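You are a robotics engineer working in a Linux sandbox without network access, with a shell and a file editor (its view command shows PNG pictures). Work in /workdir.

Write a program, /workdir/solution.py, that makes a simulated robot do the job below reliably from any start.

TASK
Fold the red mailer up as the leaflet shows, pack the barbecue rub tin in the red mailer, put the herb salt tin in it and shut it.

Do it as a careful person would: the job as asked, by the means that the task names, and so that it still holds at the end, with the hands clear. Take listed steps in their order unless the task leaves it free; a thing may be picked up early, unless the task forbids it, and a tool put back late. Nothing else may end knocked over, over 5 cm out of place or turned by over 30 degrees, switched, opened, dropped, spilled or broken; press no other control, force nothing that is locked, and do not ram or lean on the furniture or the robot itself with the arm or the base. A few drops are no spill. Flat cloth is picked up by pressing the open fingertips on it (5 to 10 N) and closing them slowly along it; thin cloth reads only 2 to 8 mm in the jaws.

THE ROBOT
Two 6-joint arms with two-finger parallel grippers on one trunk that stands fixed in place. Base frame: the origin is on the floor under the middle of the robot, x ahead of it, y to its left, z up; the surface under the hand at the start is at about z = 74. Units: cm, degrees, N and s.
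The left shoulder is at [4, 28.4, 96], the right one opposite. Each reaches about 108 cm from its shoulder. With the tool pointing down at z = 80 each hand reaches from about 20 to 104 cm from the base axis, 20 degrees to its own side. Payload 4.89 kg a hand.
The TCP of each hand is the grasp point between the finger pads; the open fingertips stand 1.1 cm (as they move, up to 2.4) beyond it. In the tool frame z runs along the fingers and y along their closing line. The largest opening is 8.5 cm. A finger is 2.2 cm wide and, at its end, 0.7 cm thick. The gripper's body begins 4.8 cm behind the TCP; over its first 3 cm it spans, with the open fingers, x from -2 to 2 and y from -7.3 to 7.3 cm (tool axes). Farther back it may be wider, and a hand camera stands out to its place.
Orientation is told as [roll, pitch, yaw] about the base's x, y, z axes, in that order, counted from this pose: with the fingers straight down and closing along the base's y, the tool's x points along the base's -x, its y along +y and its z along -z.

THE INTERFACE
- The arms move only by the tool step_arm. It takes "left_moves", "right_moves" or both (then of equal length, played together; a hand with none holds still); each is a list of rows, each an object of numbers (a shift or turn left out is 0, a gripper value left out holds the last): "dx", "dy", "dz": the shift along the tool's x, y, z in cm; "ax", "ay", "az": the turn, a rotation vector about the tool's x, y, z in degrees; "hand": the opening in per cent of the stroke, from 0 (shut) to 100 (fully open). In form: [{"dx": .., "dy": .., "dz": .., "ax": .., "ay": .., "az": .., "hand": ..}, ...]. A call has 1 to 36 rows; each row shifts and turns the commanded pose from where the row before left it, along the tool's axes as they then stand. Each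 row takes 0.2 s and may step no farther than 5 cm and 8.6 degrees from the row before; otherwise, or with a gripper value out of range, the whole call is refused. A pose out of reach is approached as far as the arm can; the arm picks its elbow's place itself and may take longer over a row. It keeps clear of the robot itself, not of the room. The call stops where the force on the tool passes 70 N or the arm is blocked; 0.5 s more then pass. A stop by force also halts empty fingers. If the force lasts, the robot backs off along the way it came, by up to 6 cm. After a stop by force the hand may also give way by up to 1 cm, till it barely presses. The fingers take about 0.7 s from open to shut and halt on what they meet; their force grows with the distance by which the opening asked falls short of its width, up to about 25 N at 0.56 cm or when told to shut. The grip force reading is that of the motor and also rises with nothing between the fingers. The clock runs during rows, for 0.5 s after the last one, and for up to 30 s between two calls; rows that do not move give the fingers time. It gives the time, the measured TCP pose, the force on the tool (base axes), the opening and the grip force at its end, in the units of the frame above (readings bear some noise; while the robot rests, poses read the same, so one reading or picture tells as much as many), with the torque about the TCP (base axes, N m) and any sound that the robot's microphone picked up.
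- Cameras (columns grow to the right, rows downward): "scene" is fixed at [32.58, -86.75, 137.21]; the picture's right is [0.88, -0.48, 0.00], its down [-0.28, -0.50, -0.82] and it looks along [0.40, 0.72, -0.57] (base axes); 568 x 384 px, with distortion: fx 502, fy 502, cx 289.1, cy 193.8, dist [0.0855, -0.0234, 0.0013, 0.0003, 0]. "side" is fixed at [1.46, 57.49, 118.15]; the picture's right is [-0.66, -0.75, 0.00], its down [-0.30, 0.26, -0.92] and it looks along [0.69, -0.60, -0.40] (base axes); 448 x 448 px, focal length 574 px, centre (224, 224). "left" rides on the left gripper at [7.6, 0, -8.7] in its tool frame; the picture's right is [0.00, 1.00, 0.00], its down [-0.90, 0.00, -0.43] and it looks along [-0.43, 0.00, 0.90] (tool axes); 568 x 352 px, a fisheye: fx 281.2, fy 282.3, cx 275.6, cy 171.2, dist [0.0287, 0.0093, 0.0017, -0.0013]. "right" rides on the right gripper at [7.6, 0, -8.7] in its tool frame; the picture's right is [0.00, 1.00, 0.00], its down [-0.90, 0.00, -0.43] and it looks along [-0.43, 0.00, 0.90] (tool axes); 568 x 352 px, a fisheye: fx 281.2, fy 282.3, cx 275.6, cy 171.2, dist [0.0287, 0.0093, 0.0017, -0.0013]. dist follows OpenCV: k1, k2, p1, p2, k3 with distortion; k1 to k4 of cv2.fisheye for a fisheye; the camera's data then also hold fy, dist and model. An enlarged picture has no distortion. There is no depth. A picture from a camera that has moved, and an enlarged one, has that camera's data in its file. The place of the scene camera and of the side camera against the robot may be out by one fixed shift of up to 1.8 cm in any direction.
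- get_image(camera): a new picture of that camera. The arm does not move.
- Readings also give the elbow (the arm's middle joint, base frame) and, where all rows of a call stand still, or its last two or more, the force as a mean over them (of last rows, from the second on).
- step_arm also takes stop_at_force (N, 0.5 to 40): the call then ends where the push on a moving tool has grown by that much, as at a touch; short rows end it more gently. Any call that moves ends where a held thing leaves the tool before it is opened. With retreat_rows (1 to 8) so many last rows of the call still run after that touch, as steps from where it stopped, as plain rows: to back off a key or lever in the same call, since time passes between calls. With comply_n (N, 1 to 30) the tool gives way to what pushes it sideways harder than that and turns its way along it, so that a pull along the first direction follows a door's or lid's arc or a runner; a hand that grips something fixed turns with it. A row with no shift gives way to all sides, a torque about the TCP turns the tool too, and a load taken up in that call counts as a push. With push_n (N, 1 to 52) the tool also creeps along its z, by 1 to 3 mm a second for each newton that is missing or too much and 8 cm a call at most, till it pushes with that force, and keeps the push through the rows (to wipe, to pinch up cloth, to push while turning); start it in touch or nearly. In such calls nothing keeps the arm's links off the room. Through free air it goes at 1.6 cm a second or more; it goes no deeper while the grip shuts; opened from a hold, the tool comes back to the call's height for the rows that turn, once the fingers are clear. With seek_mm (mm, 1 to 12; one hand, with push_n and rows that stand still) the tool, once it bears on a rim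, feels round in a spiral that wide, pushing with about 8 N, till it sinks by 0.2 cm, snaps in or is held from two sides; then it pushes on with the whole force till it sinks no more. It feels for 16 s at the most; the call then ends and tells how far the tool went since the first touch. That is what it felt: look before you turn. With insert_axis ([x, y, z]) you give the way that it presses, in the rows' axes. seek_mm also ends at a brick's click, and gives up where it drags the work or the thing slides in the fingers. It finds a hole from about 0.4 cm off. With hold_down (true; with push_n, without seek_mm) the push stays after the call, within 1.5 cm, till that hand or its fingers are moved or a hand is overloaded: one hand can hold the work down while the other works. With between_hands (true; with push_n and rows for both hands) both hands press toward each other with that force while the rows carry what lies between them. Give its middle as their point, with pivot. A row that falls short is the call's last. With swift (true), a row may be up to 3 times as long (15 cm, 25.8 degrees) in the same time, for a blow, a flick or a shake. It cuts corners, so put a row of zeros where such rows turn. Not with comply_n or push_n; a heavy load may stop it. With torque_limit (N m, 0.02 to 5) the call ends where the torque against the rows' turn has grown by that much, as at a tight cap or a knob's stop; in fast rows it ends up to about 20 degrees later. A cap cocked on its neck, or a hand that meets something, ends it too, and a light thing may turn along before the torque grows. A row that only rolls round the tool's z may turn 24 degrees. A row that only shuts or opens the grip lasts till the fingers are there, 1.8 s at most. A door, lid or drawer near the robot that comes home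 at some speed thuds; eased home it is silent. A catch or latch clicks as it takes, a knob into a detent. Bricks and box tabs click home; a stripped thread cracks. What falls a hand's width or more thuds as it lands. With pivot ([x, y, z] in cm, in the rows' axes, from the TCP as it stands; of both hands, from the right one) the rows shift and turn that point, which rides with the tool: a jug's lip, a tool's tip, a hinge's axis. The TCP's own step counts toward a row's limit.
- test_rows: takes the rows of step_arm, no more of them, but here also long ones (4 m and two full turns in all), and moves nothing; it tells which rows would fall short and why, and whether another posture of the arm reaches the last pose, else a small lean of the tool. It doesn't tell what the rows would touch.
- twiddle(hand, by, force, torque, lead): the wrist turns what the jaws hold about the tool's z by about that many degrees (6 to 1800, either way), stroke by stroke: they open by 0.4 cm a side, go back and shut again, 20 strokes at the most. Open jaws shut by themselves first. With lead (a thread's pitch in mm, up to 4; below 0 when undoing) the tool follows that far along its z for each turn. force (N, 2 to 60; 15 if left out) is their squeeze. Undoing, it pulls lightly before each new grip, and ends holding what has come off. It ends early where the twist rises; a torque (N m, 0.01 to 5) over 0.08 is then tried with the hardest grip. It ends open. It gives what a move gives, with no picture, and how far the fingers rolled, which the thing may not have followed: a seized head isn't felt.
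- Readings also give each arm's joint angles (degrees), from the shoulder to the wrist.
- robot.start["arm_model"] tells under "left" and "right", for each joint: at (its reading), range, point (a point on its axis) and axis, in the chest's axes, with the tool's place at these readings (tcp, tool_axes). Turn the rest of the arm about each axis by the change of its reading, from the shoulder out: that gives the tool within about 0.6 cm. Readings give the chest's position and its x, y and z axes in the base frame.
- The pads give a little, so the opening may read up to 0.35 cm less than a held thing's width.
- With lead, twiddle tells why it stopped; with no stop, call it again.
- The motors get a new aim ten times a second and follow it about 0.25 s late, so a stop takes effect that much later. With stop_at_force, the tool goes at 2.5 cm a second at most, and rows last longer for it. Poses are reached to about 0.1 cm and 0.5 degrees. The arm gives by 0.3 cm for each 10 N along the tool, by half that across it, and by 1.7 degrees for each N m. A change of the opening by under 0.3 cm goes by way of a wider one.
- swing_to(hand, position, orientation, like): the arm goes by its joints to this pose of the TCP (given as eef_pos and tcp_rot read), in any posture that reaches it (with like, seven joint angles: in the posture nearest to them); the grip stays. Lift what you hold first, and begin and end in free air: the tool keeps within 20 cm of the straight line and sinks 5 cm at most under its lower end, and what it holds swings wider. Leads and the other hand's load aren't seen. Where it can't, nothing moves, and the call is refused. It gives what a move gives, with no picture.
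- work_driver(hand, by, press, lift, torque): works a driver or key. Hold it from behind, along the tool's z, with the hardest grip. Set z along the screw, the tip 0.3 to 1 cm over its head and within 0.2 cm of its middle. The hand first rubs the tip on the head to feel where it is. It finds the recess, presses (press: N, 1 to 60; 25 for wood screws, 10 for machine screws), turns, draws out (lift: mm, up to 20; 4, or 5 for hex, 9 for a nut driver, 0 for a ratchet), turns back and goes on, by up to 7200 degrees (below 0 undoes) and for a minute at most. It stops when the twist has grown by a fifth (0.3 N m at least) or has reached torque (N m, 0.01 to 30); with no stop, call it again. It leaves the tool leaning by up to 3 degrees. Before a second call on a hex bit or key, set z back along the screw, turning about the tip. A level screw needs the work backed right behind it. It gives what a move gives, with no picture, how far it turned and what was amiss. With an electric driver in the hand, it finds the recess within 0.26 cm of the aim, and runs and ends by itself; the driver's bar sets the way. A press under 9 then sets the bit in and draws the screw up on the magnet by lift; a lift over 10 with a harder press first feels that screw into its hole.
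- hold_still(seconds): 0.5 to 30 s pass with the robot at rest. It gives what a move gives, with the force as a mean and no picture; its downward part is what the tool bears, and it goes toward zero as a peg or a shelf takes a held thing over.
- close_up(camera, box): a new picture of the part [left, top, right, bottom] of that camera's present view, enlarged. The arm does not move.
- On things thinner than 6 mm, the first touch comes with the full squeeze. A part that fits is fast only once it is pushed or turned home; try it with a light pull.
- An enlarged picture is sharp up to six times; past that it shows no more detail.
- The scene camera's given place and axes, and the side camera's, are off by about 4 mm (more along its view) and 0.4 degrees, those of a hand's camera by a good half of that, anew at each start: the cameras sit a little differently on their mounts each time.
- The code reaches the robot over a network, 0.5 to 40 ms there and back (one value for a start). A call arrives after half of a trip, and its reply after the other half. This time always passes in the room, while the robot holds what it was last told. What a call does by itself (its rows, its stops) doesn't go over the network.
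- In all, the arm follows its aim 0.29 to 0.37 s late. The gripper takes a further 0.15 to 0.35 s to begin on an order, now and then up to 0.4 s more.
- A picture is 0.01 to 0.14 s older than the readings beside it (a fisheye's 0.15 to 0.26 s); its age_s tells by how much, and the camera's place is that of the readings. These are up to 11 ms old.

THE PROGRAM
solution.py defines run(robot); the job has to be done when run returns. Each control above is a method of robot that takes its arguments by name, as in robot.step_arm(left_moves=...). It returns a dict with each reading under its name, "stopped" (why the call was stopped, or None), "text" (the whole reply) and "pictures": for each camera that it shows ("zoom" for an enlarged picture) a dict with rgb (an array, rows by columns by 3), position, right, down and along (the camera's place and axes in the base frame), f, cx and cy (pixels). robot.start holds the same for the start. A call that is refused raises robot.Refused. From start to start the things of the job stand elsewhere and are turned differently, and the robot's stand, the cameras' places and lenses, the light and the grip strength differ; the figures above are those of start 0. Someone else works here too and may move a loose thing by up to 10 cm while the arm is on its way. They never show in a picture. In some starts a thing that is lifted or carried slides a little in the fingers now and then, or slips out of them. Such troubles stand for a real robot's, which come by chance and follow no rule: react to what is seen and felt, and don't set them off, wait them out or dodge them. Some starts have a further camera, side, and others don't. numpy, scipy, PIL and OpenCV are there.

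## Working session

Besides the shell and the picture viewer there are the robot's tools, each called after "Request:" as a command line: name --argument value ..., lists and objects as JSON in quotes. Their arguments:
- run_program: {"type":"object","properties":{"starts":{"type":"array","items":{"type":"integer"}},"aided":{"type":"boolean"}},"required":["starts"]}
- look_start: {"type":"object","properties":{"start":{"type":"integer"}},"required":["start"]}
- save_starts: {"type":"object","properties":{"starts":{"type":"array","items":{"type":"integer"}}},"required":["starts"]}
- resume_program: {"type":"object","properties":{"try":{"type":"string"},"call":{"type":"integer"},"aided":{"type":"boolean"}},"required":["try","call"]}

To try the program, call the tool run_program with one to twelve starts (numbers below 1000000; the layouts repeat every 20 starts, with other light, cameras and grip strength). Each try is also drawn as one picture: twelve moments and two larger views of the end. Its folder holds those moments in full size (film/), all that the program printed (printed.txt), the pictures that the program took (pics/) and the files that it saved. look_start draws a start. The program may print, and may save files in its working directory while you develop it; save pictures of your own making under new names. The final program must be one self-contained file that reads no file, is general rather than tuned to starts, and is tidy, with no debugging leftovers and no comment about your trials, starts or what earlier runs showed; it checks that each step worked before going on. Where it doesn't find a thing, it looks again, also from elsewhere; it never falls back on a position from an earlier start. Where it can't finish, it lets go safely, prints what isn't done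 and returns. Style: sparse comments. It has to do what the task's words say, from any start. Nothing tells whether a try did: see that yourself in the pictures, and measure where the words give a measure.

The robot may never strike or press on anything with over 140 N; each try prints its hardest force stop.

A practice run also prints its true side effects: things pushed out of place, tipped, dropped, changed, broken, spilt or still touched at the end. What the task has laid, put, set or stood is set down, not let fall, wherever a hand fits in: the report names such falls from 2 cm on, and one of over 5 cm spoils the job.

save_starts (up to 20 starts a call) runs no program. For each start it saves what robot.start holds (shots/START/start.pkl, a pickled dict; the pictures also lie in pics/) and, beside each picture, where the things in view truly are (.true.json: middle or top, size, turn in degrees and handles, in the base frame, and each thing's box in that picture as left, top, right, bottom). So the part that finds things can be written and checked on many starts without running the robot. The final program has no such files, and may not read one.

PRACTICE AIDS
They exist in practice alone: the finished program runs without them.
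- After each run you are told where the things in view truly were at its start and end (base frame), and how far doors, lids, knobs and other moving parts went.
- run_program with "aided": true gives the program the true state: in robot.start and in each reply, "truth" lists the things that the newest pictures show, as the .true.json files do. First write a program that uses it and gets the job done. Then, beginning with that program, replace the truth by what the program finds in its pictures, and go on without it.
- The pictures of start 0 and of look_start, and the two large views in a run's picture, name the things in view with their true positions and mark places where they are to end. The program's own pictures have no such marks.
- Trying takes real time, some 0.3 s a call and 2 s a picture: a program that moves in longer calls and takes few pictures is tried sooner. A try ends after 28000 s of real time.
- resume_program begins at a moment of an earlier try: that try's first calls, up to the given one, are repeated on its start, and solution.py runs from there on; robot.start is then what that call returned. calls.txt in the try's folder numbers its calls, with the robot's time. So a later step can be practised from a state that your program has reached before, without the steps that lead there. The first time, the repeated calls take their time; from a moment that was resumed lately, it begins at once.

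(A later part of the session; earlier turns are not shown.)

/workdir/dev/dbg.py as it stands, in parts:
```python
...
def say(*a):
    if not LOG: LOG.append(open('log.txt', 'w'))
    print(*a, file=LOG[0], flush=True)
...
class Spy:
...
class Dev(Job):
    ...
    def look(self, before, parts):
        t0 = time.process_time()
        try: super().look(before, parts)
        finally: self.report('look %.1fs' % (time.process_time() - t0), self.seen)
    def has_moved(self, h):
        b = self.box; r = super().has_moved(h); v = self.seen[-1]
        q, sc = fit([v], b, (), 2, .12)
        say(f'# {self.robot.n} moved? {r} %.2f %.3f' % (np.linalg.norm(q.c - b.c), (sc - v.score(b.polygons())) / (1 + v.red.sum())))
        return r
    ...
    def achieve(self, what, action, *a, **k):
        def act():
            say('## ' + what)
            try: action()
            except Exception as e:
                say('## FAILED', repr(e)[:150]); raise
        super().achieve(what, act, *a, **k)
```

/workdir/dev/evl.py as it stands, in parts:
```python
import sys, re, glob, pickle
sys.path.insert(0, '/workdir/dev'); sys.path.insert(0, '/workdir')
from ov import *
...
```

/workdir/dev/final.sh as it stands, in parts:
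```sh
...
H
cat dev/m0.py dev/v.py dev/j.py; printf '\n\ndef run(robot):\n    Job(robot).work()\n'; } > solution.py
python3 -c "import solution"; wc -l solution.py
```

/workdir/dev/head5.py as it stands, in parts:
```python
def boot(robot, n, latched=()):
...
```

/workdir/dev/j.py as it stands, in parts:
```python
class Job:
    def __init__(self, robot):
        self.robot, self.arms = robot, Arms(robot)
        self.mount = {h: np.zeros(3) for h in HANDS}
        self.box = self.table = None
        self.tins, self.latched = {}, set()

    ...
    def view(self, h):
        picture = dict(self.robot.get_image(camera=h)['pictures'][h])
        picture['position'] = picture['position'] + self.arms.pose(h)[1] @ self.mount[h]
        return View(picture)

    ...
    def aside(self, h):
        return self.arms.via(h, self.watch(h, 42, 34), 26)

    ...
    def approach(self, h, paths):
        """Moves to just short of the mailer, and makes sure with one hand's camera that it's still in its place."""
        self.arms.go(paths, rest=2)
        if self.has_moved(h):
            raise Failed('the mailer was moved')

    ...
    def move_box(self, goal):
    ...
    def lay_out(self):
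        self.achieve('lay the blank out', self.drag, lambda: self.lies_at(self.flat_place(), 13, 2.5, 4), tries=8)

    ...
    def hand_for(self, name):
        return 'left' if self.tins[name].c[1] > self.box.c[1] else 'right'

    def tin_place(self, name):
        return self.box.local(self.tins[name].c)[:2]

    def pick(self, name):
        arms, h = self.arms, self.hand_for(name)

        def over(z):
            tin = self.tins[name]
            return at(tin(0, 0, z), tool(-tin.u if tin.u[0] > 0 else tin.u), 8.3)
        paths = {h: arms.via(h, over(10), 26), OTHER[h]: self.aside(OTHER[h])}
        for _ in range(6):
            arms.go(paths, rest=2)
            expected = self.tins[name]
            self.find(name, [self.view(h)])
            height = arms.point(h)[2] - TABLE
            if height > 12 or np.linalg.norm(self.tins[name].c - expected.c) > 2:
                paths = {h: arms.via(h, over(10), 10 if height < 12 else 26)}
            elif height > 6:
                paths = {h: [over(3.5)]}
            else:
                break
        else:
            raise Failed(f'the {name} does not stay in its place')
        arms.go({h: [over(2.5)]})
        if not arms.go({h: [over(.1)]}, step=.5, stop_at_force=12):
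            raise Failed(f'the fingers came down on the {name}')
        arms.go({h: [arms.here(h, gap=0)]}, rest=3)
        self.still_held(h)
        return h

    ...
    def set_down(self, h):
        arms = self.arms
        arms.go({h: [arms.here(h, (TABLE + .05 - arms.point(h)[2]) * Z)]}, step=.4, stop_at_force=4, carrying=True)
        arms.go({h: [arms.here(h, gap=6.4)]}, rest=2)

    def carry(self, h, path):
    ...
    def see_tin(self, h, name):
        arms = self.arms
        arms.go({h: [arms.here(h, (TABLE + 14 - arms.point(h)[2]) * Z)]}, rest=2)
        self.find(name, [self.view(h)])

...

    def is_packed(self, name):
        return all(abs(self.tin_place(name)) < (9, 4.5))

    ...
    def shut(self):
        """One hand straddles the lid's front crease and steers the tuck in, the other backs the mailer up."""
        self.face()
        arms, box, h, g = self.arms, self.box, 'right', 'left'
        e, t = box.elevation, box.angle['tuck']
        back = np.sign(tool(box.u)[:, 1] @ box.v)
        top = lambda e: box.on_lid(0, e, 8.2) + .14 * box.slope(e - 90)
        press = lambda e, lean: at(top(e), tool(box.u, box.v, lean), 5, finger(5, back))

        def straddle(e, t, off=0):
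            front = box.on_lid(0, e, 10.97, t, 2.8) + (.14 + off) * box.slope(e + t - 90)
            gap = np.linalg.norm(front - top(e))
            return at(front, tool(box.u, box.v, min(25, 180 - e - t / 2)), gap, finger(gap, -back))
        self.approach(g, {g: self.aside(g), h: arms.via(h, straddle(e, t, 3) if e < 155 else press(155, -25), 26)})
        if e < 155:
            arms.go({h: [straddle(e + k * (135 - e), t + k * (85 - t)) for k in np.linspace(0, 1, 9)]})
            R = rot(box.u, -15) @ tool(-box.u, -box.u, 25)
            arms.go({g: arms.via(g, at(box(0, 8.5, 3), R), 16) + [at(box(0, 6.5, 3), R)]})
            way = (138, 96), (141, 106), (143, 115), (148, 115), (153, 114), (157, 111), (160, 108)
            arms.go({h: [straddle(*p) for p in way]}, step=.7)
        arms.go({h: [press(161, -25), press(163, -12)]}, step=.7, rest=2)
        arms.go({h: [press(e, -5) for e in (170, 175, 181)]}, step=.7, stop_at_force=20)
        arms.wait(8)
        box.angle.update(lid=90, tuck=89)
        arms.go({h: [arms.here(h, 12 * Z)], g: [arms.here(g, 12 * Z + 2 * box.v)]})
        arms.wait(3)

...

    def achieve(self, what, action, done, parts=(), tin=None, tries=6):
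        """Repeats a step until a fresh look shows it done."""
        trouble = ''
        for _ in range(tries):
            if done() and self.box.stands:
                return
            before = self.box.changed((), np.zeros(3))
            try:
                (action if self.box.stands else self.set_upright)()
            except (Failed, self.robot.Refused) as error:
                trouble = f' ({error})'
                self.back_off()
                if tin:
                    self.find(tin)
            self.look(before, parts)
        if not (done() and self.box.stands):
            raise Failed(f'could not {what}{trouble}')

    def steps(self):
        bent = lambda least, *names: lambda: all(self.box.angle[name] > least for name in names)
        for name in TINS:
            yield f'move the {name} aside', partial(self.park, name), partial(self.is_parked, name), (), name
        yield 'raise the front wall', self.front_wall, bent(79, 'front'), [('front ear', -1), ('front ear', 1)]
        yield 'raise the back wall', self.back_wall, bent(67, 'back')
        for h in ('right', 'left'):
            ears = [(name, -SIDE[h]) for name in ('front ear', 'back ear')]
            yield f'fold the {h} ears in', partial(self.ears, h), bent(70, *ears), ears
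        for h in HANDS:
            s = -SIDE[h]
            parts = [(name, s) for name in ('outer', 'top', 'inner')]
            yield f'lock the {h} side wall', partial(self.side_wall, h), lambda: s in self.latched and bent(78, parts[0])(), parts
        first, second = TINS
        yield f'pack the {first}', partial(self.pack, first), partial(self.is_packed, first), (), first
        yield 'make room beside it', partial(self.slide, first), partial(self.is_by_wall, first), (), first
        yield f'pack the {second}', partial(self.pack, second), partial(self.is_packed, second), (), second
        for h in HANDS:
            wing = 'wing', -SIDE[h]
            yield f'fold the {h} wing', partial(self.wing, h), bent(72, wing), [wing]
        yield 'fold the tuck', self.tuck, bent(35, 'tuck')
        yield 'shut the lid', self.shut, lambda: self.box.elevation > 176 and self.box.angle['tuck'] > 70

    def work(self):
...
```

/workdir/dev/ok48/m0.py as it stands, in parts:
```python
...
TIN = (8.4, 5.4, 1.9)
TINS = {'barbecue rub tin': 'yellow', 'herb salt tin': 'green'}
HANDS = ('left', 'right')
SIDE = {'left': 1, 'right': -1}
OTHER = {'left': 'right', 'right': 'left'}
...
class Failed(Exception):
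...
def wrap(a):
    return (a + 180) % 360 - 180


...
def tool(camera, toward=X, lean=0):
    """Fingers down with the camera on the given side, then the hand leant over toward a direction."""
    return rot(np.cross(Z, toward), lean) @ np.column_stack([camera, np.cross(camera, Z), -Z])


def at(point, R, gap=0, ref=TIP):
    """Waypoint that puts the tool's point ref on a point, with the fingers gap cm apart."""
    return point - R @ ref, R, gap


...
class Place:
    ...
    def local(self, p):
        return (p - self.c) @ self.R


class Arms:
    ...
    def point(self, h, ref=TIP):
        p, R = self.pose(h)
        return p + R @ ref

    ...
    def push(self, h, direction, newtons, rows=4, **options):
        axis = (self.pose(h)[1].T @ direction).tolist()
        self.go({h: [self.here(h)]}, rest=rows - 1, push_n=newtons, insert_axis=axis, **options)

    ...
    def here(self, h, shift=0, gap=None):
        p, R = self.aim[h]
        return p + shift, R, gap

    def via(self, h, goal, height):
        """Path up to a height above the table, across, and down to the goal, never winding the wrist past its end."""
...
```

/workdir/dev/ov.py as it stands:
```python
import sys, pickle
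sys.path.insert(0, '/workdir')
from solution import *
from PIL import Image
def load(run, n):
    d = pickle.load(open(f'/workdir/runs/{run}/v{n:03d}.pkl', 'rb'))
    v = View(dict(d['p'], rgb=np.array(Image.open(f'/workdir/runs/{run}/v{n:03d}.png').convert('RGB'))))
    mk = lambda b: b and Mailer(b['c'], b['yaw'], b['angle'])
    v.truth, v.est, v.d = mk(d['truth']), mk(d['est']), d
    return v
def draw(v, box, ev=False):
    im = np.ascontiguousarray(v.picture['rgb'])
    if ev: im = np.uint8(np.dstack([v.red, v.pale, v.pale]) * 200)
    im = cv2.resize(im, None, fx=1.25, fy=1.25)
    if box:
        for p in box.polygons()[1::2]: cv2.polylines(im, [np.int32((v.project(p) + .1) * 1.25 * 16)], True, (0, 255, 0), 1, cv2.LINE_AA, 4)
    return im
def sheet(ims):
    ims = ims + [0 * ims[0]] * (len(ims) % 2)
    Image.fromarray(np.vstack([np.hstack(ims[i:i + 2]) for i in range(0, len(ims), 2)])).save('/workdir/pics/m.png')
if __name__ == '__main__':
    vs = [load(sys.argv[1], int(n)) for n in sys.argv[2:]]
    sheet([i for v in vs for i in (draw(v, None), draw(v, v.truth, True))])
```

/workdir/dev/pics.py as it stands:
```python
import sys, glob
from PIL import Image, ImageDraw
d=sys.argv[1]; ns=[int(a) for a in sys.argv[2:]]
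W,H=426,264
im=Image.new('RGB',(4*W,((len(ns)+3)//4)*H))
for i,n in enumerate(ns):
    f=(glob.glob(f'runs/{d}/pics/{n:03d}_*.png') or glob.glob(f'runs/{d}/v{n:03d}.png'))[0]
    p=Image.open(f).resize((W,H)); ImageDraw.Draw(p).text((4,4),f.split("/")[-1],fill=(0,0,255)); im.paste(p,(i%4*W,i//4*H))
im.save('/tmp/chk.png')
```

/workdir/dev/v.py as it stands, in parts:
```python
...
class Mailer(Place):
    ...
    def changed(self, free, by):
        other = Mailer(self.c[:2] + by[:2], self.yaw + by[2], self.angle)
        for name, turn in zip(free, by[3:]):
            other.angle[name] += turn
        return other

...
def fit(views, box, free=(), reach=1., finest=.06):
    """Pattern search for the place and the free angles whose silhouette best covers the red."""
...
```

```bash
cd /workdir && cat dev/head5.py; ls runs | head -48 | tr '\n' ' '; ls runs/031_start5 runs/030_start5 2>/dev/null | head -20; wc -l runs/031_start5/calls.txt; head -c 1500 runs/031_start5/log.txt; sed -n '130,160p' runs/031_start5/calls.txt | cut -c1-160
```

```text
def boot(robot, n, latched=()):
    spy = Spy(robot); spy.n = n
    job = Dev(spy); job.table = (46.5, -62.5, 59); job.latched = set(latched)
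    for h in HANDS: spy.get_image(camera=h)
    spy.get_image(camera='scene')
    job.box = spy.box()
    job.tins = {k: Place(spy.T[k]['centre'], spy.T[k]['yaw']) for k in TINS if k in spy.T}
    return spy, job
002_start12 003_start12 004_start16 005_start16 006_start16 007_start16 008_start16 009_start16 010_start16 011_start16 012_start16 013_start13 014_start13 015_start12 015_start5 015_start9 016_start5 017_start9 018_start16 019_start12 020_start12 021_start12 021_start18 022_start12 022_start18 022_start5 023_start5 024_start5 025_start5 026_start5 027_start5 028_start12 028_start5 029_start5 030_start5 031_start5 032_start5 033_start10 033_start17 033_start2 033_start3 033_start4 033_start7 034_start7 035_start5 036_start17 036_start2 037_start0 runs/030_start5:
a.pkl
a.png
a2.pkl
a2.png
calls.txt
film
film.png
log.txt
pics
printed.txt
solution.py

runs/031_start5:
a.pkl
a.png
a2.pkl
a2.png
calls.txt
end.pkl
222 runs/031_start5/calls.txt
4 263s ear 0.29 57.9 -0.1 74.2 -90.0 bw=79 fw=88 lbe=90 lfe=90 l=-27 rbe=90 rfe=90 l[ 1 -1  0] r[1 0 0]
5 264s upright 58.0 -0.1 74.2 -91.0 bw=92 fw=88 lbe=90 lfe=90 l=-27 rbe=89 rfe=90 l[ 0 -1  0] r[-1  0 -1]
6 265s tilt 58.0 -0.2 75.2 -91.0 bw=92 fw=88 lbe=90 lfe=90 l=-27 rbe=89 rfe=90 row=5 l[0 0 0] r[0 0 0]
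8 268s under 58.0 -0.1 74.4 -91.0 bw=92 fw=88 lbe=90 lfe=90 liw=7 low=16 lwt=8 l=-27 rbe=89 rfe=90 l[-1  1 -1] r[-1  0  0]
9 270s raise 57.9 -0.3 74.2 -91.0 bw=92 fw=88 lbe=90 lfe=90 liw=11 low=90 lwt=32 l=-27 rbe=90 rfe=90 l[0 4 1] r[ 1 -3  0]
11 275s s2 57.8 -0.2 74.2 -90.0 bw=91 fw=88 lbe=90 lfe=90 liw=49 low=90 lwt=68 l=-27 rbe=90 rfe=90 l[0 0 2] r[0 0 0]
12 276s s3 57.7 -0.2 74.2 -90.0 bw=91 fw=88 lbe=89 lfe=90 liw=66 low=87 lwt=76 l=-27 rbe=90 rfe=90 l[0 0 1] r[0 0 1]
13 278s s4 57.8 -0.2 74.2 -90.0 bw=91 fw=88 lbe=89 lfe=90 liw=81 low=88 lwt=77 l=-27 rbe=90 rfe=90 l[0 0 2] r[0 1 0]
14 280s pinch 0.94 57.8 -0.2 74.2 -90.0 bw=91 fw=88 lbe=90 lfe=90 liw=111 low=90 lwt=69 l=-27 rbe=90 rfe=90 l[0 2 0] r[ 2 -2  0]
15 282s loose 0.95 57.9 -0.2 74.2 -90.0 bw=91 fw=88 lbe=90 lfe=90 liw=111 low=90 lwt=69 l=-27 rbe=90 rfe=90 l[0 1 0] r[ 0 -2  2]
  * 16 .0003], [0.0, 1.0, 0.0001], [-0.0003, -0.0001, 1.0]] heard: click, click
16 284s press 0.95 75.53075974280478 57.8 -0.2 74.2 -91.0 bw=91 fw=88 lbe=90 lfe=90 liw=100 low=90 lwt=81 l=-27 rbe=90 rfe=90 l[ 2  0 17] r[ 0 -2  1]
18 288s rolled 57.8 -0.1 74.2 -90.0 bw=91 fw=88 lbe=90 lfe=90 liw=99 low=90 lwt=80 l=-27 rbe=90 rfe=90 130 286.4 s step_arm
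131 287.6 s step_arm
132 289.5 s step_arm
133 290.8 s step_arm
134 294.7 s step_arm
135 296.1 s step_arm
136 297.2 s step_arm
137 298.7 s step_arm
138 299.8 s step_arm
139 302.7 s step_arm
140 303.9 s step_arm
141 306.8 s step_arm
142 308.3 s step_arm
143 310.1 s step_arm
144 312.4 s step_arm
145 314.3 s step_arm
146 316.4 s step_arm
147 319.1 s step_arm
148 320.4 s step_arm
149 322.1 s step_arm
150 323.3 s step_arm
151 326.8 s step_arm
152 328.9 s step_arm
153 328.9 s get_image
154 330.3 s step_arm
155 332.4 s step_arm
156 338.1 s step_arm
157 339.6 s step_arm
158 341.3 s step_arm
159 343.5 s step_arm
160 344.7 s step_arm
```

```bash
cd /workdir && cat > /tmp/lid.py <<'E'
import sys, glob; sys.path.insert(0,'/workdir/dev')
from ov import *
runs=[r.split('/')[-1] for r in sorted(glob.glob('/workdir/runs/04[12]_*'))]
cases=[]
for r in runs:
    ns=sorted(int(f[-7:-4]) for f in glob.glob(f'/workdir/runs/{r}/v*.pkl'))
    cases.append((r,ns[-2:]))
cases+=[('050_start71',[n-1,n]) for n in (381,391,401,411,421)]
for r,ns in cases:
    vs=[load(r,n) for n in ns]; out=[]
    for l0 in (90,86,84):
        b=vs[0].est.changed((),np.zeros(3)); b.angle['lid']=l0
        f,sc=fit(vs,b,['lid','tuck'],1); out.append('%.0f/%.0f'%(f.elevation,f.angle['tuck']))
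    print(r,'true %.0f'%vs[0].truth.elevation,'z %.0f'%(vs[0].picture['position'][2]-74),*out)
E
python3 /tmp/lid.py
```

```text
041_start24 true 181 z 38 177/89 177/89 175/89
041_start25 true 181 z 38 177/89 190/89 190/89
041_start29 true 180 z 37 187/89 186/89 187/88
041_start35 true 181 z 37 178/89 175/89 175/89
041_start37 true 182 z 38 188/79 189/77 190/76
041_start38 true 182 z 37 186/89 186/89 185/89
042_start40 true 181 z 25 180/89 178/89 179/89
042_start41 true 181 z 25 180/89 178/89 178/89
042_start46 true 181 z 25 180/89 178/89 178/89
042_start48 true 182 z 25 180/89 178/88 178/88
042_start51 true 181 z 25 180/89 178/89 178/89
042_start54 true 182 z 25 180/89 178/89 180/89
042_start55 true 181 z 25 180/89 178/89 178/89
042_start57 true 182 z 25 180/89 178/89 178/89
050_start71 true 172 z 24 173/93 173/91 173/91
050_start71 true 172 z 25 173/92 174/91 173/91
050_start71 true 172 z 24 173/92 173/92 173/92
050_start71 true 172 z 25 173/91 179/86 173/92
050_start71 true 172 z 25 180/89 174/93 173/93
```

```bash
cd /workdir && mkdir -p dev/ok50 && cp dev/m0.py dev/v.py dev/j.py dev/ok50/ && python3 - <<'E'
p='dev/j.py'; s=open(p).read()
def rep(a,b,n=1):
    global s
    assert s.count(a)==n,(a,s.count(a)); s=s.replace(a,b)
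rep("self.tins, self.latched = {}, set()","self.tins, self.latched, self.seated = {}, set(), set()")
rep("    def pick(self, name):","    def pick(self, name, gap=8.3):")
rep("tool(-tin.u if tin.u[0] > 0 else tin.u), 8.3)","tool(-tin.u if tin.u[0] > 0 else tin.u), gap)")
a=s.index("    def is_packed(self, name):"); b=s.index("    # Lid\n")
s=s[:a]+'''    def is_inside(self, name):
        return all(abs(self.tin_place(name)) < (9, 4.5))

    def is_packed(self, name):
        return name in self.seated and self.is_inside(name)

    def is_by_wall(self, name):
        return self.is_inside(name) and self.tin_place(name)[0] < -4.3

    def pack(self, name, goal):
        arms, (u, v) = self.arms, self.tin_place(name)
        place = lambda u, z: at(self.box(u, .3, z), tool(-self.box.v))
        if self.is_inside(name):
            # A tin that has fallen in is taken up again and set in its place.
            if abs(u - goal) > .5 or abs(v) > 1:
                return self.draw(name, goal)
            h = self.pick(name, 6.6)
            self.carry(h, [arms.here(h, 1.3 * Z), place(goal, 1.4)])
        elif abs(u) < 19.5:
            # A tin that lies by the wall leaves no room for the hand.
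            return self.move_box(Place(self.box(u - np.copysign(23, u), 0), self.box.yaw))
        else:
            h = self.pick(name)
            own, lane = -SIDE[h], max(24, abs(self.box.local(arms.point(h))[0]))
            self.carry(h, [arms.here(h, 1.5 * Z), place(lane * own, 1.6), place(24 * own, 1.6)])
            self.has_moved(OTHER[h])
            self.carry(h, [place(20 * own, 1.6), place(18 * own, 8.5), place(goal, 8.5), place(goal, 2.8)])
        self.set_down(h)
        self.seated.add(name)
        self.see_tin(h, name)

    def look_inside(self, name):
        arms, h = self.arms, self.hand_for(name)
        self.approach(OTHER[h], {h: arms.via(h, at(self.box(0, 0, 14), tool(-self.box.v)), 26), OTHER[h]: self.aside(OTHER[h])})
        self.see_tin(h, name)
        if not self.is_inside(name):
            raise Failed(f'the {name} is not in the mailer')
        return h

    def draw(self, name, goal):
        """Draws a tin inside the mailer to where the hand fits round it, by a light touch on its lid."""
        arms, h = self.arms, self.look_inside(name)
        tin, R = self.tins[name], tool(-self.box.v)
        arms.go({h: [at(tin(0, 0, 9), R), at(tin(0, 0, 3), R)]})
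        arms.go({h: [at(tin(0, 0, 1.5), R)]}, step=.5, stop_at_force=3)
        arms.push(h, -Z, 4)
        arms.go({h: [arms.here(h, self.box(goal, .3) - tin.c)]}, step=.5, rest=2, push_n=4)
        self.see_tin(h, name)

    def slide(self, name):
        """The hand is too wide to set a tin by the wall, so the first one is slid there."""
        arms, box, h = self.arms, self.box, self.look_inside(name)
        tin, (u, v) = self.tins[name], self.tin_place(name)
        place = lambda u, z: at(box(u, np.clip(v, -1.5, 1.5), z), tool(-box.v))
        behind = u + 1.6 + (TIN[0] * abs(tin.u @ box.u) + TIN[1] * abs(tin.v @ box.u)) / 2
        arms.go({h: [place(behind, 9), place(behind, 2.6)]})
        if arms.go({h: [place(behind, .8), place(-1.5, .8)]}, step=.5, stop_at_force=10):
            arms.go({h: [place(-.5, .8)]})
        self.see_tin(h, name)

'''+s[b:]
rep("partial(self.pack, first)","partial(self.pack, first, -2.4)")
rep("partial(self.pack, second)","partial(self.pack, second, 2.4)")
rep("box.angle.update(lid=90, tuck=89)","box.angle.update(lid=84, tuck=89)")
rep("parts=(), tin=None, tries=6):","parts=(), tin=None):")
rep("for _ in range(tries):","for _ in range(8):")
rep(", 13, 2.5, 4), tries=8)",", 13, 2.5, 4))")
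open(p,'w').write(s)
E
cat > /tmp/r1.py <<'E'

DROPS = {'barbecue rub tin': 6.3, 'herb salt tin': 5.}
def run(robot):
    spy, job = boot(robot, 153, (-1, 1))
    go = job.arms.go
    def inj(paths, *a, **k):
        f = sys._getframe(1); h = next(iter(paths))
        if f.f_code.co_name == 'carry' and len(paths[h]) == 4:
            name = sys._getframe(2).f_locals['name']
            if name in DROPS:
                go({h: paths[h][:2] + [at(job.box(DROPS.pop(name) * -SIDE[h], .3, 8.5), tool(-job.box.v))]}, step=3)
                go({h: [job.arms.here(h, gap=6.5)]}, rest=2); go({h: [job.arms.here(h, 6 * Z)]}); go({h: [job.arms.here(h, gap=0)]}, rest=2)
                raise Failed('injected drop')
        return go(paths, *a, **k)
    job.arms.go = inj
    job.look(job.box, [])
    steps = list(job.steps())
    for what, *step in steps:
        if 'pack' in what or 'room' in what: job.achieve(what, *step)
E
cat dev/m0.py dev/v.py dev/j.py dev/dbg.py dev/head5.py /tmp/r1.py > solution.py; python3 -c "import solution"; cp /tmp/r1.py dev/r1.py
```

```text
(no output)
```

Request:
resume_program --try "031_start5" --call 153 --aided true

```text
start 5: the program crashed; ended at 344 s after 12 calls; force stops 0; side effects: none; picture: runs/051_start5/film.png
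truly, at the start (base frame, cm): red mailer middle [71.4, 11.7, 74.1], turned 177.0 degrees; barbecue rub tin middle [66.3, 34.4, 74.9], turned -145.0 degrees; red mailer inside top [71.4, 11.3, 74.3], turned 177.0 degrees; herb salt tin middle [78.6, -31.4, 74.9], turned -69.0 degrees; red mailer tuck flap middle [70.0, -14.0, 74.1], turned to -0.0 degrees (shut 90.0, open 0.0); red mailer right front ear middle [59.4, 21.0, 74.1], turned to -0.0 degrees (shut 90.0, open 0.0); red mailer right lid wing middle [58.9, -5.1, 74.1], turned to 0.0 degrees (shut 90.0, open 0.0); red mailer lid middle [70.4, -5.7, 74.1], turned to -0.0 degrees (shut 90.0, open 0.0); red mailer front wall middle [71.9, 20.5, 74.1], turned to 0.0 degrees (shut 90.0, open 0.0); red mailer right outer wall middle [57.9, 12.5, 74.1], turned to -0.0 degrees (shut 90.0, open 0.0); red mailer right wall top middle [54.4, 12.6, 74.1], turned to 0.0 degrees (shut 90.0, open 0.0); red mailer right inner wall middle [51.0, 12.8, 74.1], turned to 0.0 degrees (shut 90.0, open 0.0); red mailer left lid wing middle [81.9, -6.4, 74.1], turned to 0.0 degrees (shut 90.0, open 0.0); red mailer back wall middle [70.9, 2.9, 74.1], turned to -0.0 degrees (shut 90.0, open 0.0); red mailer right back ear middle [58.4, 3.7, 74.1], turned to 0.0 degrees (shut 90.0, open 0.0); red mailer left front ear middle [84.4, 19.7, 74.1], turned to -0.0 degrees (shut 90.0, open 0.0)
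truly, at the end (base frame, cm): red mailer middle [57.6, -0.1, 74.1], turned -90.0 degrees; barbecue rub tin middle [66.3, 34.4, 74.9], turned -145.0 degrees; red mailer inside top [58.0, -0.1, 74.3], turned -90.0 degrees; herb salt tin middle [78.6, -31.4, 74.9], turned -69.0 degrees; red mailer tuck flap middle [68.9, -0.1, 93.0], turned to 2.3 degrees (shut 90.0, open 0.0); red mailer right lid wing middle [65.5, -11.6, 85.5], turned to 0.5 degrees (shut 90.0, open 0.0); red mailer left lid wing middle [65.5, 11.4, 85.5], turned to 0.4 degrees (shut 90.0, open 0.0); red mailer lid middle [65.5, -0.1, 85.4], turned to -26.2 degrees (shut 90.0, open 0.0); red mailer right wall top middle [57.7, -10.1, 80.5], turned to 87.5 degrees (shut 90.0, open 0.0); red mailer left wall top middle [57.6, 9.9, 80.5], turned to 80.3 degrees (shut 90.0, open 0.0); red mailer right back ear middle [60.8, -10.1, 77.1], turned to 89.5 degrees (shut 90.0, open 0.0); red mailer left back ear middle [60.7, 9.9, 77.1], turned to 89.5 degrees (shut 90.0, open 0.0); red mailer right inner wall middle [57.7, -9.7, 77.4], turned to 91.9 degrees (shut 90.0, open 0.0); red mailer right outer wall middle [57.7, -10.4, 77.3], turned to 89.6 degrees (shut 90.0, open 0.0); red mailer left inner wall middle [57.6, 9.5, 77.5], turned to 98.9 degrees (shut 90.0, open 0.0); red mailer left outer wall middle [57.6, 10.3, 77.3], turned to 89.6 degrees (shut 90.0, open 0.0)
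truly, parts that move: red mailer tuck flap turns from 90 (shut) to 0 (open) degrees: -0 at the start, -19.5 to 51.9 on the way, 2.3 at the end; red mailer right front ear turns from 90 (shut) to 0 (open) degrees: -0 at the start, -48.7 to 152.3 on the way, 89.5 at the end; red mailer right lid wing turns from 90 (shut) to 0 (open) degrees: 0 at the start, 0 to 0.7 on the way, 0.5 at the end; red mailer lid turns from 90 (shut) to 0 (open) degrees: -0 at the start, -49.9 to 10.6 on the way, -26.2 at the end; red mailer front wall turns from 90 (shut) to 0 (open) degrees: 0 at the start, 0 to 152.1 on the way, 89.7 at the end; red mailer right outer wall turns from 90 (shut) to 0 (open) degrees: -0 at the start, -0.1 to 90.4 on the way, 89.6 at the end; red mailer right wall top turns from 90 (shut) to 0 (open) degrees: 0 at the start, -0.1 to 99.3 on the way, 87.5 at the end; red mailer right inner wall turns from 90 (shut) to 0 (open) degrees: 0 at the start, 0 to 102.6 on the way, 91.9 at the end
Traceback (most recent call last):
  File "solution.py", line 1173, in run
    job.look(job.box, [])
    ~~~~~~~~^^^^^^^^^^^^^
  File "solution.py", line 1128, in look
    try: super().look(before, parts)
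         ~~~~~~~~~~~~^^^^^^^^^^^^^^^
  File "solution.py", line 503, in look
    raise Failed('the mailer does not look as it should')
<run_path>.Failed: the mailer does not look as it should
```

```bash
cd /workdir && cut -c1-400 runs/051_start5/log.txt | tail -8; ls runs/051_start5 | head -30; python3 dev/pics.py 051_start5 $(ls runs/051_start5/v*.png | sed 's/.*v\([0-9]*\).png/\1/' | head -4)
```

```text
 157 332s inj:1171<views_from:442 (57.6, -0.1, -90.0) l=-26.2 t=2.3 Lbe=89.5 Lo=89.6 Lt=80.3 Li=98.9 Rfe=89.5 Rbe=89.5 Ro=89.6 Rt=87.5 Ri=91.9 l0.00 r0.03
 160 339s inj:1171<views_from:442  Lfe=89.5 l0.00 r0.03
 163 344s inj:1171<views_from:442   l0.00 r0.03
# 165 look 11.3s mis 0.138 [52.66  0.24] -91.8 err [-4.94  0.34] -1.8 l=73(-26) t=-27(2) Lfe=0(90) Lbe=90(90) Lo=90(90) Lt=80(80) Li=99(99) Rfe=90(90) Rbe=90(90) Ro=90(90) Rt=88(88) Ri=92(92)
calls.txt
film
film.png
log.txt
pics
printed.txt
s165.state
solution.py
v158.pkl
v158.png
v159.pkl
v159.png
v161.pkl
v161.png
v162.pkl
v162.png
v164.pkl
v164.png
v165.pkl
v165.png
```

View /tmp/chk.png

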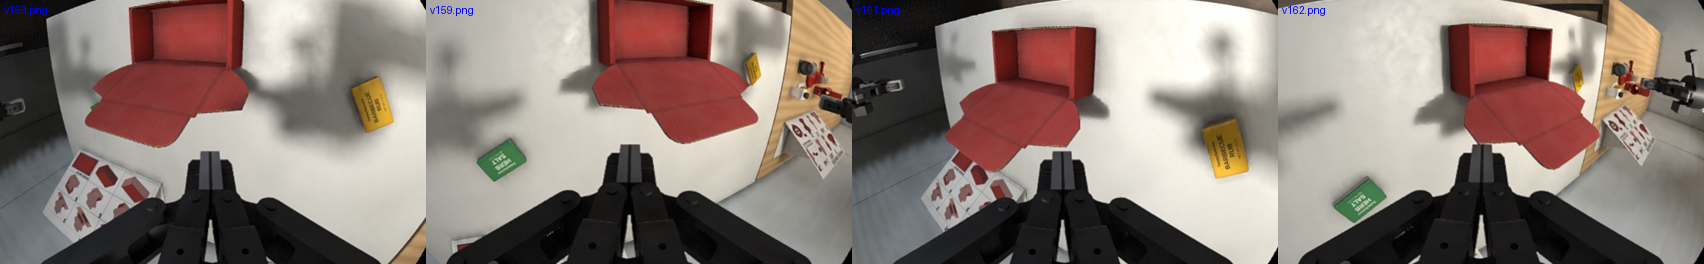

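```bash
cd /workdir && sed -i "s/^    job.look(job.box, \[\])/    job.box.angle.update({'front': 91, 'back': 90, ('front ear', -1): 90}); job.look(job.box, [])/" dev/r1.py && cat dev/m0.py dev/v.py dev/j.py dev/dbg.py dev/head5.py dev/r1.py > solution.py; python3 -c "import solution"
```

```text
(no output)
```

Request:
resume_program --try "031_start5" --call 153 --aided true

```text
start 5: the program ran to its end; ended at 485 s after 116 calls; force stops 0; side effects: gift rub was dropped, not set down; gift salt was dropped, not set down; barbecue rub tin was let fall 6 cm into its place; herb salt tin was let fall 8 cm into its place; picture: runs/052_start5/film.png
truly, at the start (base frame, cm): red mailer middle [71.4, 11.7, 74.1], turned 177.0 degrees; barbecue rub tin middle [66.3, 34.4, 74.9], turned -145.0 degrees; red mailer inside top [71.4, 11.3, 74.3], turned 177.0 degrees; herb salt tin middle [78.6, -31.4, 74.9], turned -69.0 degrees; red mailer tuck flap middle [70.0, -14.0, 74.1], turned to -0.0 degrees (shut 90.0, open 0.0); red mailer right front ear middle [59.4, 21.0, 74.1], turned to -0.0 degrees (shut 90.0, open 0.0); red mailer right lid wing middle [58.9, -5.1, 74.1], turned to 0.0 degrees (shut 90.0, open 0.0); red mailer lid middle [70.4, -5.7, 74.1], turned to -0.0 degrees (shut 90.0, open 0.0); red mailer front wall middle [71.9, 20.5, 74.1], turned to 0.0 degrees (shut 90.0, open 0.0); red mailer right outer wall middle [57.9, 12.5, 74.1], turned to -0.0 degrees (shut 90.0, open 0.0); red mailer right wall top middle [54.4, 12.6, 74.1], turned to 0.0 degrees (shut 90.0, open 0.0); red mailer right inner wall middle [51.0, 12.8, 74.1], turned to 0.0 degrees (shut 90.0, open 0.0); red mailer left lid wing middle [81.9,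 -6.4, 74.1], turned to 0.0 degrees (shut 90.0, open 0.0); red mailer back wall middle [70.9, 2.9, 74.1], turned to -0.0 degrees (shut 90.0, open 0.0); red mailer right back ear middle [58.4, 3.7, 74.1], turned to 0.0 degrees (shut 90.0, open 0.0); red mailer left front ear middle [84.4, 19.7, 74.1], turned to -0.0 degrees (shut 90.0, open 0.0)
truly, at the end (base frame, cm): red mailer middle [57.6, -0.1, 74.1], turned -90.0 degrees; barbecue rub tin middle [57.6, 5.4, 75.2], turned -179.0 degrees; red mailer inside top [58.0, -0.1, 74.3], turned -90.0 degrees; herb salt tin middle [58.0, -2.3, 75.2], turned 0.0 degrees; red mailer right lid wing middle [65.5, -11.6, 85.5], turned to 0.5 degrees (shut 90.0, open 0.0); red mailer left lid wing middle [65.5, 11.5, 85.5], turned to 0.4 degrees (shut 90.0, open 0.0); red mailer tuck flap middle [68.9, -0.1, 93.0], turned to 2.3 degrees (shut 90.0, open 0.0); red mailer left wall top middle [57.6, 9.9, 80.5], turned to 80.3 degrees (shut 90.0, open 0.0); red mailer right wall top middle [57.7, -10.1, 80.5], turned to 87.5 degrees (shut 90.0, open 0.0); red mailer lid middle [65.5, -0.1, 85.4], turned to -26.2 degrees (shut 90.0, open 0.0); red mailer left outer wall middle [57.6, 10.3, 77.3], turned to 89.6 degrees (shut 90.0, open 0.0); red mailer right outer wall middle [57.7, -10.4, 77.3], turned to 89.6 degrees (shut 90.0, open 0.0); red mailer left inner wall middle [57.6, 9.5, 77.5], turned to 98.9 degrees (shut 90.0, open 0.0); red mailer right inner wall middle [57.7, -9.7, 77.4], turned to 91.9 degrees (shut 90.0, open 0.0); red mailer left front ear middle [54.5, 9.9, 77.2], turned to 89.5 degrees (shut 90.0, open 0.0); red mailer right front ear middle [54.5, -10.1, 77.2], turned to 89.5 degrees (shut 90.0, open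 0.0)
truly, parts that move: red mailer tuck flap turns from 90 (shut) to 0 (open) degrees: -0 at the start, -0 to 2.3 on the way, 2.3 at the end; red mailer right front ear turns from 90 (shut) to 0 (open) degrees: -0 at the start, -0 to 89.5 on the way, 89.5 at the end; red mailer right lid wing turns from 90 (shut) to 0 (open) degrees: 0 at the start, 0 to 0.5 on the way, 0.5 at the end; red mailer lid turns from 90 (shut) to 0 (open) degrees: -0 at the start, -26.2 to -0 on the way, -26.2 at the end; red mailer front wall turns from 90 (shut) to 0 (open) degrees: 0 at the start, 0 to 89.7 on the way, 89.7 at the end; red mailer right outer wall turns from 90 (shut) to 0 (open) degrees: -0 at the start, -0 to 89.6 on the way, 89.6 at the end; red mailer right wall top turns from 90 (shut) to 0 (open) degrees: 0 at the start, 0 to 87.5 on the way, 87.5 at the end; red mailer right inner wall turns from 90 (shut) to 0 (open) degrees: 0 at the start, 0 to 91.9 on the way, 91.9 at the end
```

```bash
cd /workdir && cut -c1-170 runs/052_start5/log.txt | grep -v 'moved?' | tail -130
```

```text
 157 332s inj:1171<views_from:442 (57.6, -0.1, -90.0) f=89.7 b=91.2 l=-26.2 t=2.3 Lbe=89.5 Lo=89.6 Lt=80.3 Li=98.9 Ro=89.6 Rt=87.5 Ri=91.9 l0.00 r0.00
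# 159 look 0.8s mis 0.013 [57.35  0.15] -90.0 err [-0.25  0.25] 0.0 f=91(90) b=90(91) l=-26(-26) t=7(2) Lfe=90(90) Lbe=90(90) Lo=90(90) Lt=80(80) Li=99(99) Rfe=0(90) Ro=9
## pack the barbecue rub tin
 160 336s inj:1171<pick:816  Lfe=89.5 Rfe=89.5 l8.32 r0.00
# 161 tin barb [66.23 34.55] 34 err [-0.07  0.15] -1
 162 338s inj:1171<pick:816   l8.32 r0.00
# 163 tin barb [66.22 34.57] 35 err [-0.08  0.17] -0
 164 340s inj:1171<pick:828   l8.32 r0.00
 165 341s inj:1171<pick:829   l8.32 r0.00
 166 343s inj:1171<pick:831   l5.41 r0.00
 167 346s inj:1171<carry:846   l5.41 r0.00
 169 349s inj:1168<carry:846   l5.41 r0.00
 170 351s inj:1169<carry:846   l6.52 r0.00
 171 352s inj:1169<carry:846   l6.52 r0.00
 172 354s inj:1169<carry:846   l0.00 r0.00
## FAILED Failed('injected drop')
 173 356s inj:1171<withdraw:539   l1.49 r0.00
 174 357s inj:1171<withdraw:540   l1.49 r0.00
 175 360s inj:1171<views_from:442   l8.46 r8.47
# 177 tin barb [57.1  7.1] 180 err [-0.5  0.7] 0
 178 363s inj:1171<views_from:442   l0.05 r0.00
# 180 look 0.8s mis 0.014 [57.48  0.02] -89.6 err [-0.12  0.12] 0.4 f=91(90) b=90(91) l=-26(-26) t=10(2) Lfe=90(90) Lbe=90(90) Lo=90(90) Lt=80(80) Li=99(99) Rfe=0(90) Ro=
## pack the barbecue rub tin
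 181 367s inj:1171<approach:515   l0.05 r0.00
 183 369s inj:1171<see_tin:855   l0.05 r0.00
# 184 tin barb [57.8  6.6] 180 err [0.2 0.2] 0
 185 370s inj:1171<draw:919   l0.05 r0.00
 186 372s inj:1171<draw:920   l0.05 r0.00
 187 373s inj:1171<draw:921   l0.05[-2  1  5] r0.00
 188 376s inj:1171<draw:922   l0.05[0 2 3] r0.00
 189 378s inj:1171<see_tin:855   l0.05 r0.00
# 190 tin barb [57.8  2.9] 0 err [0.2 0.2] 0
 191 381s inj:1171<views_from:442   l0.05 r0.00
# 193 look 0.8s mis 0.012 [57.48  0.02] -89.4 err [-0.12  0.12] 0.6 f=91(90) b=90(91) l=-26(-26) t=9(2) Lfe=90(90) Lbe=90(90) Lo=90(90) Lt=80(80) Li=99(99) Rfe=0(90) Ro=9
## pack the barbecue rub tin
 194 384s inj:1171<pick:816   l6.65 r0.00
# 195 tin barb [57.8  2.9] 180 err [0.2 0.2] 0
 196 386s inj:1171<pick:816   l6.65 r0.00
# 197 tin barb [57.9  2.9] 0 err [0.3 0.2] 0
 198 387s inj:1171<pick:828   l6.65 r0.00
 199 389s inj:1171<pick:829   l6.65 r0.00
 200 391s inj:1171<pick:831   l5.39 r0.00
 201 392s inj:1171<carry:846   l5.39 r0.00
 202 394s inj:1171<set_down:841   l5.39 r0.00
 203 396s inj:1171<set_down:842   l6.39 r0.00
 204 398s inj:1171<see_tin:855   l6.39 r0.00
# 205 tin barb [57.8  2.7] 0 err [0.2 0.3] -1
 206 401s inj:1171<views_from:442   l0.00 r0.00
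# 208 look 0.8s mis 0.012 [57.48  0.02] -89.8 err [-0.12  0.12] 0.2 f=91(90) b=90(91) l=-26(-26) t=10(2) Lfe=90(90) Lbe=90(90) Lo=90(90) Lt=80(80) Li=99(99) Rfe=0(90) Ro=
## make room beside it
 209 404s inj:1171<approach:515   l0.00 r0.00
 211 406s inj:1171<see_tin:855   l0.00 r0.00
# 212 tin barb [57.8  2.6] 0 err [0.2 0.2] -1
 213 408s inj:1171<slide:931   l0.00 r0.00
 214 411s inj:1171<slide:932   l0.00 r0.00
 215 412s inj:1171<slide:933   l0.00 r0.00
 216 413s inj:1171<see_tin:855   l0.00 r0.00
# 217 tin barb [57.77  5.69] 2 err [0.17 0.29] 1
 218 416s inj:1171<views_from:442   l0.00 r0.00
# 220 look 0.9s mis 0.012 [57.48  0.09] -89.8 err [-0.12  0.19] 0.2 f=91(90) b=90(91) l=-26(-26) t=9(2) Lfe=90(90) Lbe=90(90) Lo=90(90) Lt=80(80) Li=99(99) Rfe=0(90) Ro=9
## pack the herb salt tin
 221 421s inj:1171<pick:816   l0.00 r8.27
# 222 tin herb [ 78.21 -30.94] 111 err [-0.39  0.46] 0
 223 423s inj:1171<pick:816   l0.00 r8.27
# 224 tin herb [ 78.21 -30.92] 112 err [-0.39  0.48] 1
 225 424s inj:1171<pick:828   l0.00 r8.27
 226 426s inj:1171<pick:829   l0.00 r8.27
 227 428s inj:1171<pick:831   l0.00 r5.39
 228 431s inj:1171<carry:846   l0.00 r5.39
 230 435s inj:1168<carry:846   l0.00 r5.39
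 231 436s inj:1169<carry:846   l0.00 r6.48
 232 437s inj:1169<carry:846   l0.00 r6.48
 233 440s inj:1169<carry:846   l0.00 r0.00
## FAILED Failed('injected drop')
 234 441s inj:1171<withdraw:539   l0.00 r1.47
 235 442s inj:1171<withdraw:540   l0.00 r1.47
 236 446s inj:1171<views_from:442   l8.53 r8.52
# 238 tin herb [58.5 -4.8] 180 err [0.  0.1] 0
 239 449s inj:1171<views_from:442   l0.00 r0.02
# 241 look 0.9s mis 0.013 [57.48  0.09] -90.0 err [-0.12  0.19] 0.0 f=91(90) b=90(91) l=-26(-26) t=8(2) Lfe=90(90) Lbe=90(90) Lo=90(90) Lt=80(80) Li=99(99) Rfe=0(90) Ro=9
## pack the herb salt tin
 242 452s inj:1171<approach:515   l0.00 r0.02
 244 454s inj:1171<see_tin:855   l0.00 r0.02
# 245 tin herb [58.1 -5. ] 180 err [-0.4 -0.1] 0
 246 456s inj:1171<draw:919   l0.00 r0.02
 247 457s inj:1171<draw:920   l0.00 r0.02
 248 459s inj:1171<draw:921   l0.00 r0.02[-2 -1  5]
 249 461s inj:1171<draw:922   l0.00 r0.02[ 2 -2  4]
 250 463s inj:1171<see_tin:855   l0.00 r0.02
# 251 tin herb [58.  -2.3] 180 err [-0.3 -0.1] 0
 252 466s inj:1171<views_from:442   l0.00 r0.02
# 254 look 0.7s mis 0.012 [57.48  0.09] -90.0 err [-0.12  0.19] 0.0 f=91(90) b=90(91) l=-26(-26) t=8(2) Lfe=90(90) Lbe=90(90) Lo=90(90) Lt=80(80) Li=99(99) Rfe=0(90) Ro=9
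## pack the herb salt tin
 255 469s inj:1171<pick:816   l0.00 r6.57
# 256 tin herb [58.  -2.3] 180 err [-0.3 -0.1] 0
 257 471s inj:1171<pick:816   l0.00 r6.57
# 258 tin herb [58.  -2.3] 180 err [-0.3 -0.1] 0
 259 472s inj:1171<pick:828   l0.00 r6.57
 260 474s inj:1171<pick:829   l0.00 r6.57
 261 476s inj:1171<pick:831   l0.00 r5.40
 262 477s inj:1171<carry:846   l0.00 r5.40
 263 478s inj:1171<set_down:841   l0.00 r5.40
 264 480s inj:1171<set_down:842   l0.00 r6.37
 265 482s inj:1171<see_tin:855   l0.00 r6.37
# 266 tin herb [57.5 -2.4] 180 err [-0.5 -0.1] 0
 267 485s inj:1171<views_from:442   l0.00 r0.00
# 269 look 0.9s mis 0.014 [57.48  0.02] -89.4 err [-0.12  0.12] 0.6 f=91(90) b=90(91) l=-26(-26) t=7(2) Lfe=90(90) Lbe=90(90) Lo=90(90) Lt=80(80) Li=99(99) Rfe=0(90) Ro=9
```

```bash
cd /workdir && python3 - <<'E'
p='dev/j.py'; s=open(p).read()
def rep(a,b,n=1):
    global s
    assert s.count(a)==n,(a,s.count(a)); s=s.replace(a,b)
rep("self.tins, self.latched, self.seated = {}, set(), set()","self.tins, self.latched = {}, set()")
rep("    def pick(self, name, gap=8.3):","    def pick(self, name):")
rep("tool(-tin.u if tin.u[0] > 0 else tin.u), gap)","tool(-tin.u if tin.u[0] > 0 else tin.u), 8.3)")
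a=s.index("    def is_inside(self, name):"); b=s.index("    # Lid\n")
s=s[:a]+'''    def is_inside(self, name):
        return all(abs(self.tin_place(name)) < (9, 4.5))

    def is_packed(self, name, goal):
        return all(abs(self.tin_place(name) - (goal, .3)) < (.8, 1))

    def pack(self, name, goal):
        if self.is_inside(name):
            return self.draw(name, goal)
        u = self.tin_place(name)[0]
        if abs(u) < 19.5:
            # A tin that lies by the wall leaves no room for the hand.
            return self.move_box(Place(self.box(u - np.copysign(23, u), 0), self.box.yaw))
        arms, h = self.arms, self.pick(name)
        own, inside = -SIDE[h], np.clip(goal, -2.4, 2.4)
        place = lambda u, z: at(self.box(u, .3, z), tool(-self.box.v))
        lane = max(24, abs(self.box.local(arms.point(h))[0]))
        self.carry(h, [arms.here(h, 1.5 * Z), place(lane * own, 1.6), place(24 * own, 1.6)])
        self.has_moved(OTHER[h])
        self.carry(h, [place(20 * own, 1.6), place(18 * own, 8.5), place(inside, 8.5), place(inside, 2.8)])
        self.set_down(h)
        self.see_tin(h, name)

    def draw(self, name, goal):
        """The hand is too wide to set a tin by the wall, so it is drawn there by a light touch on its lid."""
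        arms, box, h = self.arms, self.box, self.hand_for(name)
        R = tool(-box.v)
        self.approach(OTHER[h], {h: arms.via(h, at(box(0, 0, 14), R), 26), OTHER[h]: self.aside(OTHER[h])})
        self.see_tin(h, name)
        if not self.is_inside(name):
            raise Failed(f'the {name} is not in the mailer')
        tin = self.tins[name]
        arms.go({h: [at(tin(0, 0, 9), R), at(tin(0, 0, 4.5), R)]})
        arms.go({h: [at(tin(0, 0, 1.5), R)]}, step=.5, stop_at_force=3)
        arms.push(h, -Z, 4)
        arms.go({h: [arms.here(h, box(goal, .3) - tin.c)]}, step=.5, rest=2, push_n=4)
        self.see_tin(h, name)

'''+s[b:]
a=s.index("        first, second = TINS\n"); b=s.index("        for h in HANDS:\n            wing =")
s=s[:a]+'''        for name, goal in zip(TINS, (-5.2, 2.4)):
            yield f'pack the {name}', partial(self.pack, name, goal), partial(self.is_packed, name, goal), (), name
'''+s[b:]
open(p,'w').write(s)
E
cat > dev/inj.py <<'E'


# fault injection, dev only: start yaw -> (which tin, u of the drop)
INJ = {67: (1, 15.5), -174: (0, 6), 38: (1, 17), -104: (0, 15), 129: (1, 5.5), -155: (1, 0), -52: (2, 0), -157: (0, -1), 168: (1, 16), -28: (2, 0), -47: (2, 0), -77: (2, 0)}
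class Inj(Dev):
    def __init__(s, robot):
        super().__init__(robot)
        y = robot.T['red mailer']['yaw']; s.cfg = INJ[min(INJ, key=lambda k: abs(wrap(k - y)))]; say('## INJ', s.cfg)
        s.did = set(); go = s.arms.go
        def spy(paths, *a, **k):
            f = sys._getframe(1); h = next(iter(paths))
            if f.f_code.co_name == 'carry' and len(paths[h]) == 4 and 'drop' not in s.did and s.cfg[0] == list(TINS).index(sys._getframe(2).f_locals['name']):
                s.did.add('drop'); own = -SIDE[h]
                go({h: paths[h][:2] + [at(s.box(s.cfg[1] * own, .3, 8.5), tool(-s.box.v))]}, step=3)
                go({h: [s.arms.here(h, gap=6.5)]}, rest=2); go({h: [s.arms.here(h, 6 * Z)]}); go({h: [s.arms.here(h, gap=0)]}, rest=2)
                raise Failed('injected drop')
            return go(paths, *a, **k)
        s.arms.go = spy


def run(robot):
    Inj(Spy(robot)).work()
E
cat dev/m0.py dev/v.py dev/j.py dev/dbg.py dev/inj.py > solution.py; python3 -c "import solution"
python3 - <<'E'
import json,glob
for s in range(20):
    f=glob.glob(f'/workdir/shots/{s}/pics/*scene*.true.json') or glob.glob(f'/workdir/shots/{s}/*scene*.true.json')
    d=json.load(open(f[0])); d=d if isinstance(d,list) else d.get('things',d)
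    print(s,[t['yaw'] for t in d if t['name']=='red mailer'],end='; ')
E
```

```text
0 [67.0]; 1 [-174.0]; 2 [-160.0]; 3 [-157.0]; 4 [-47.0]; 5 [177.0]; 6 [38.0]; 7 [123.0]; 8 [-104.0]; 9 [-93.0]; 10 [-122.0]; 11 [129.0]; 12 [-28.0]; 13 [-28.0]; 14 [-155.0]; 15 [-52.0]; 16 [-12.0]; 17 [-77.0]; 18 [158.0]; 19 [168.0]; 
```

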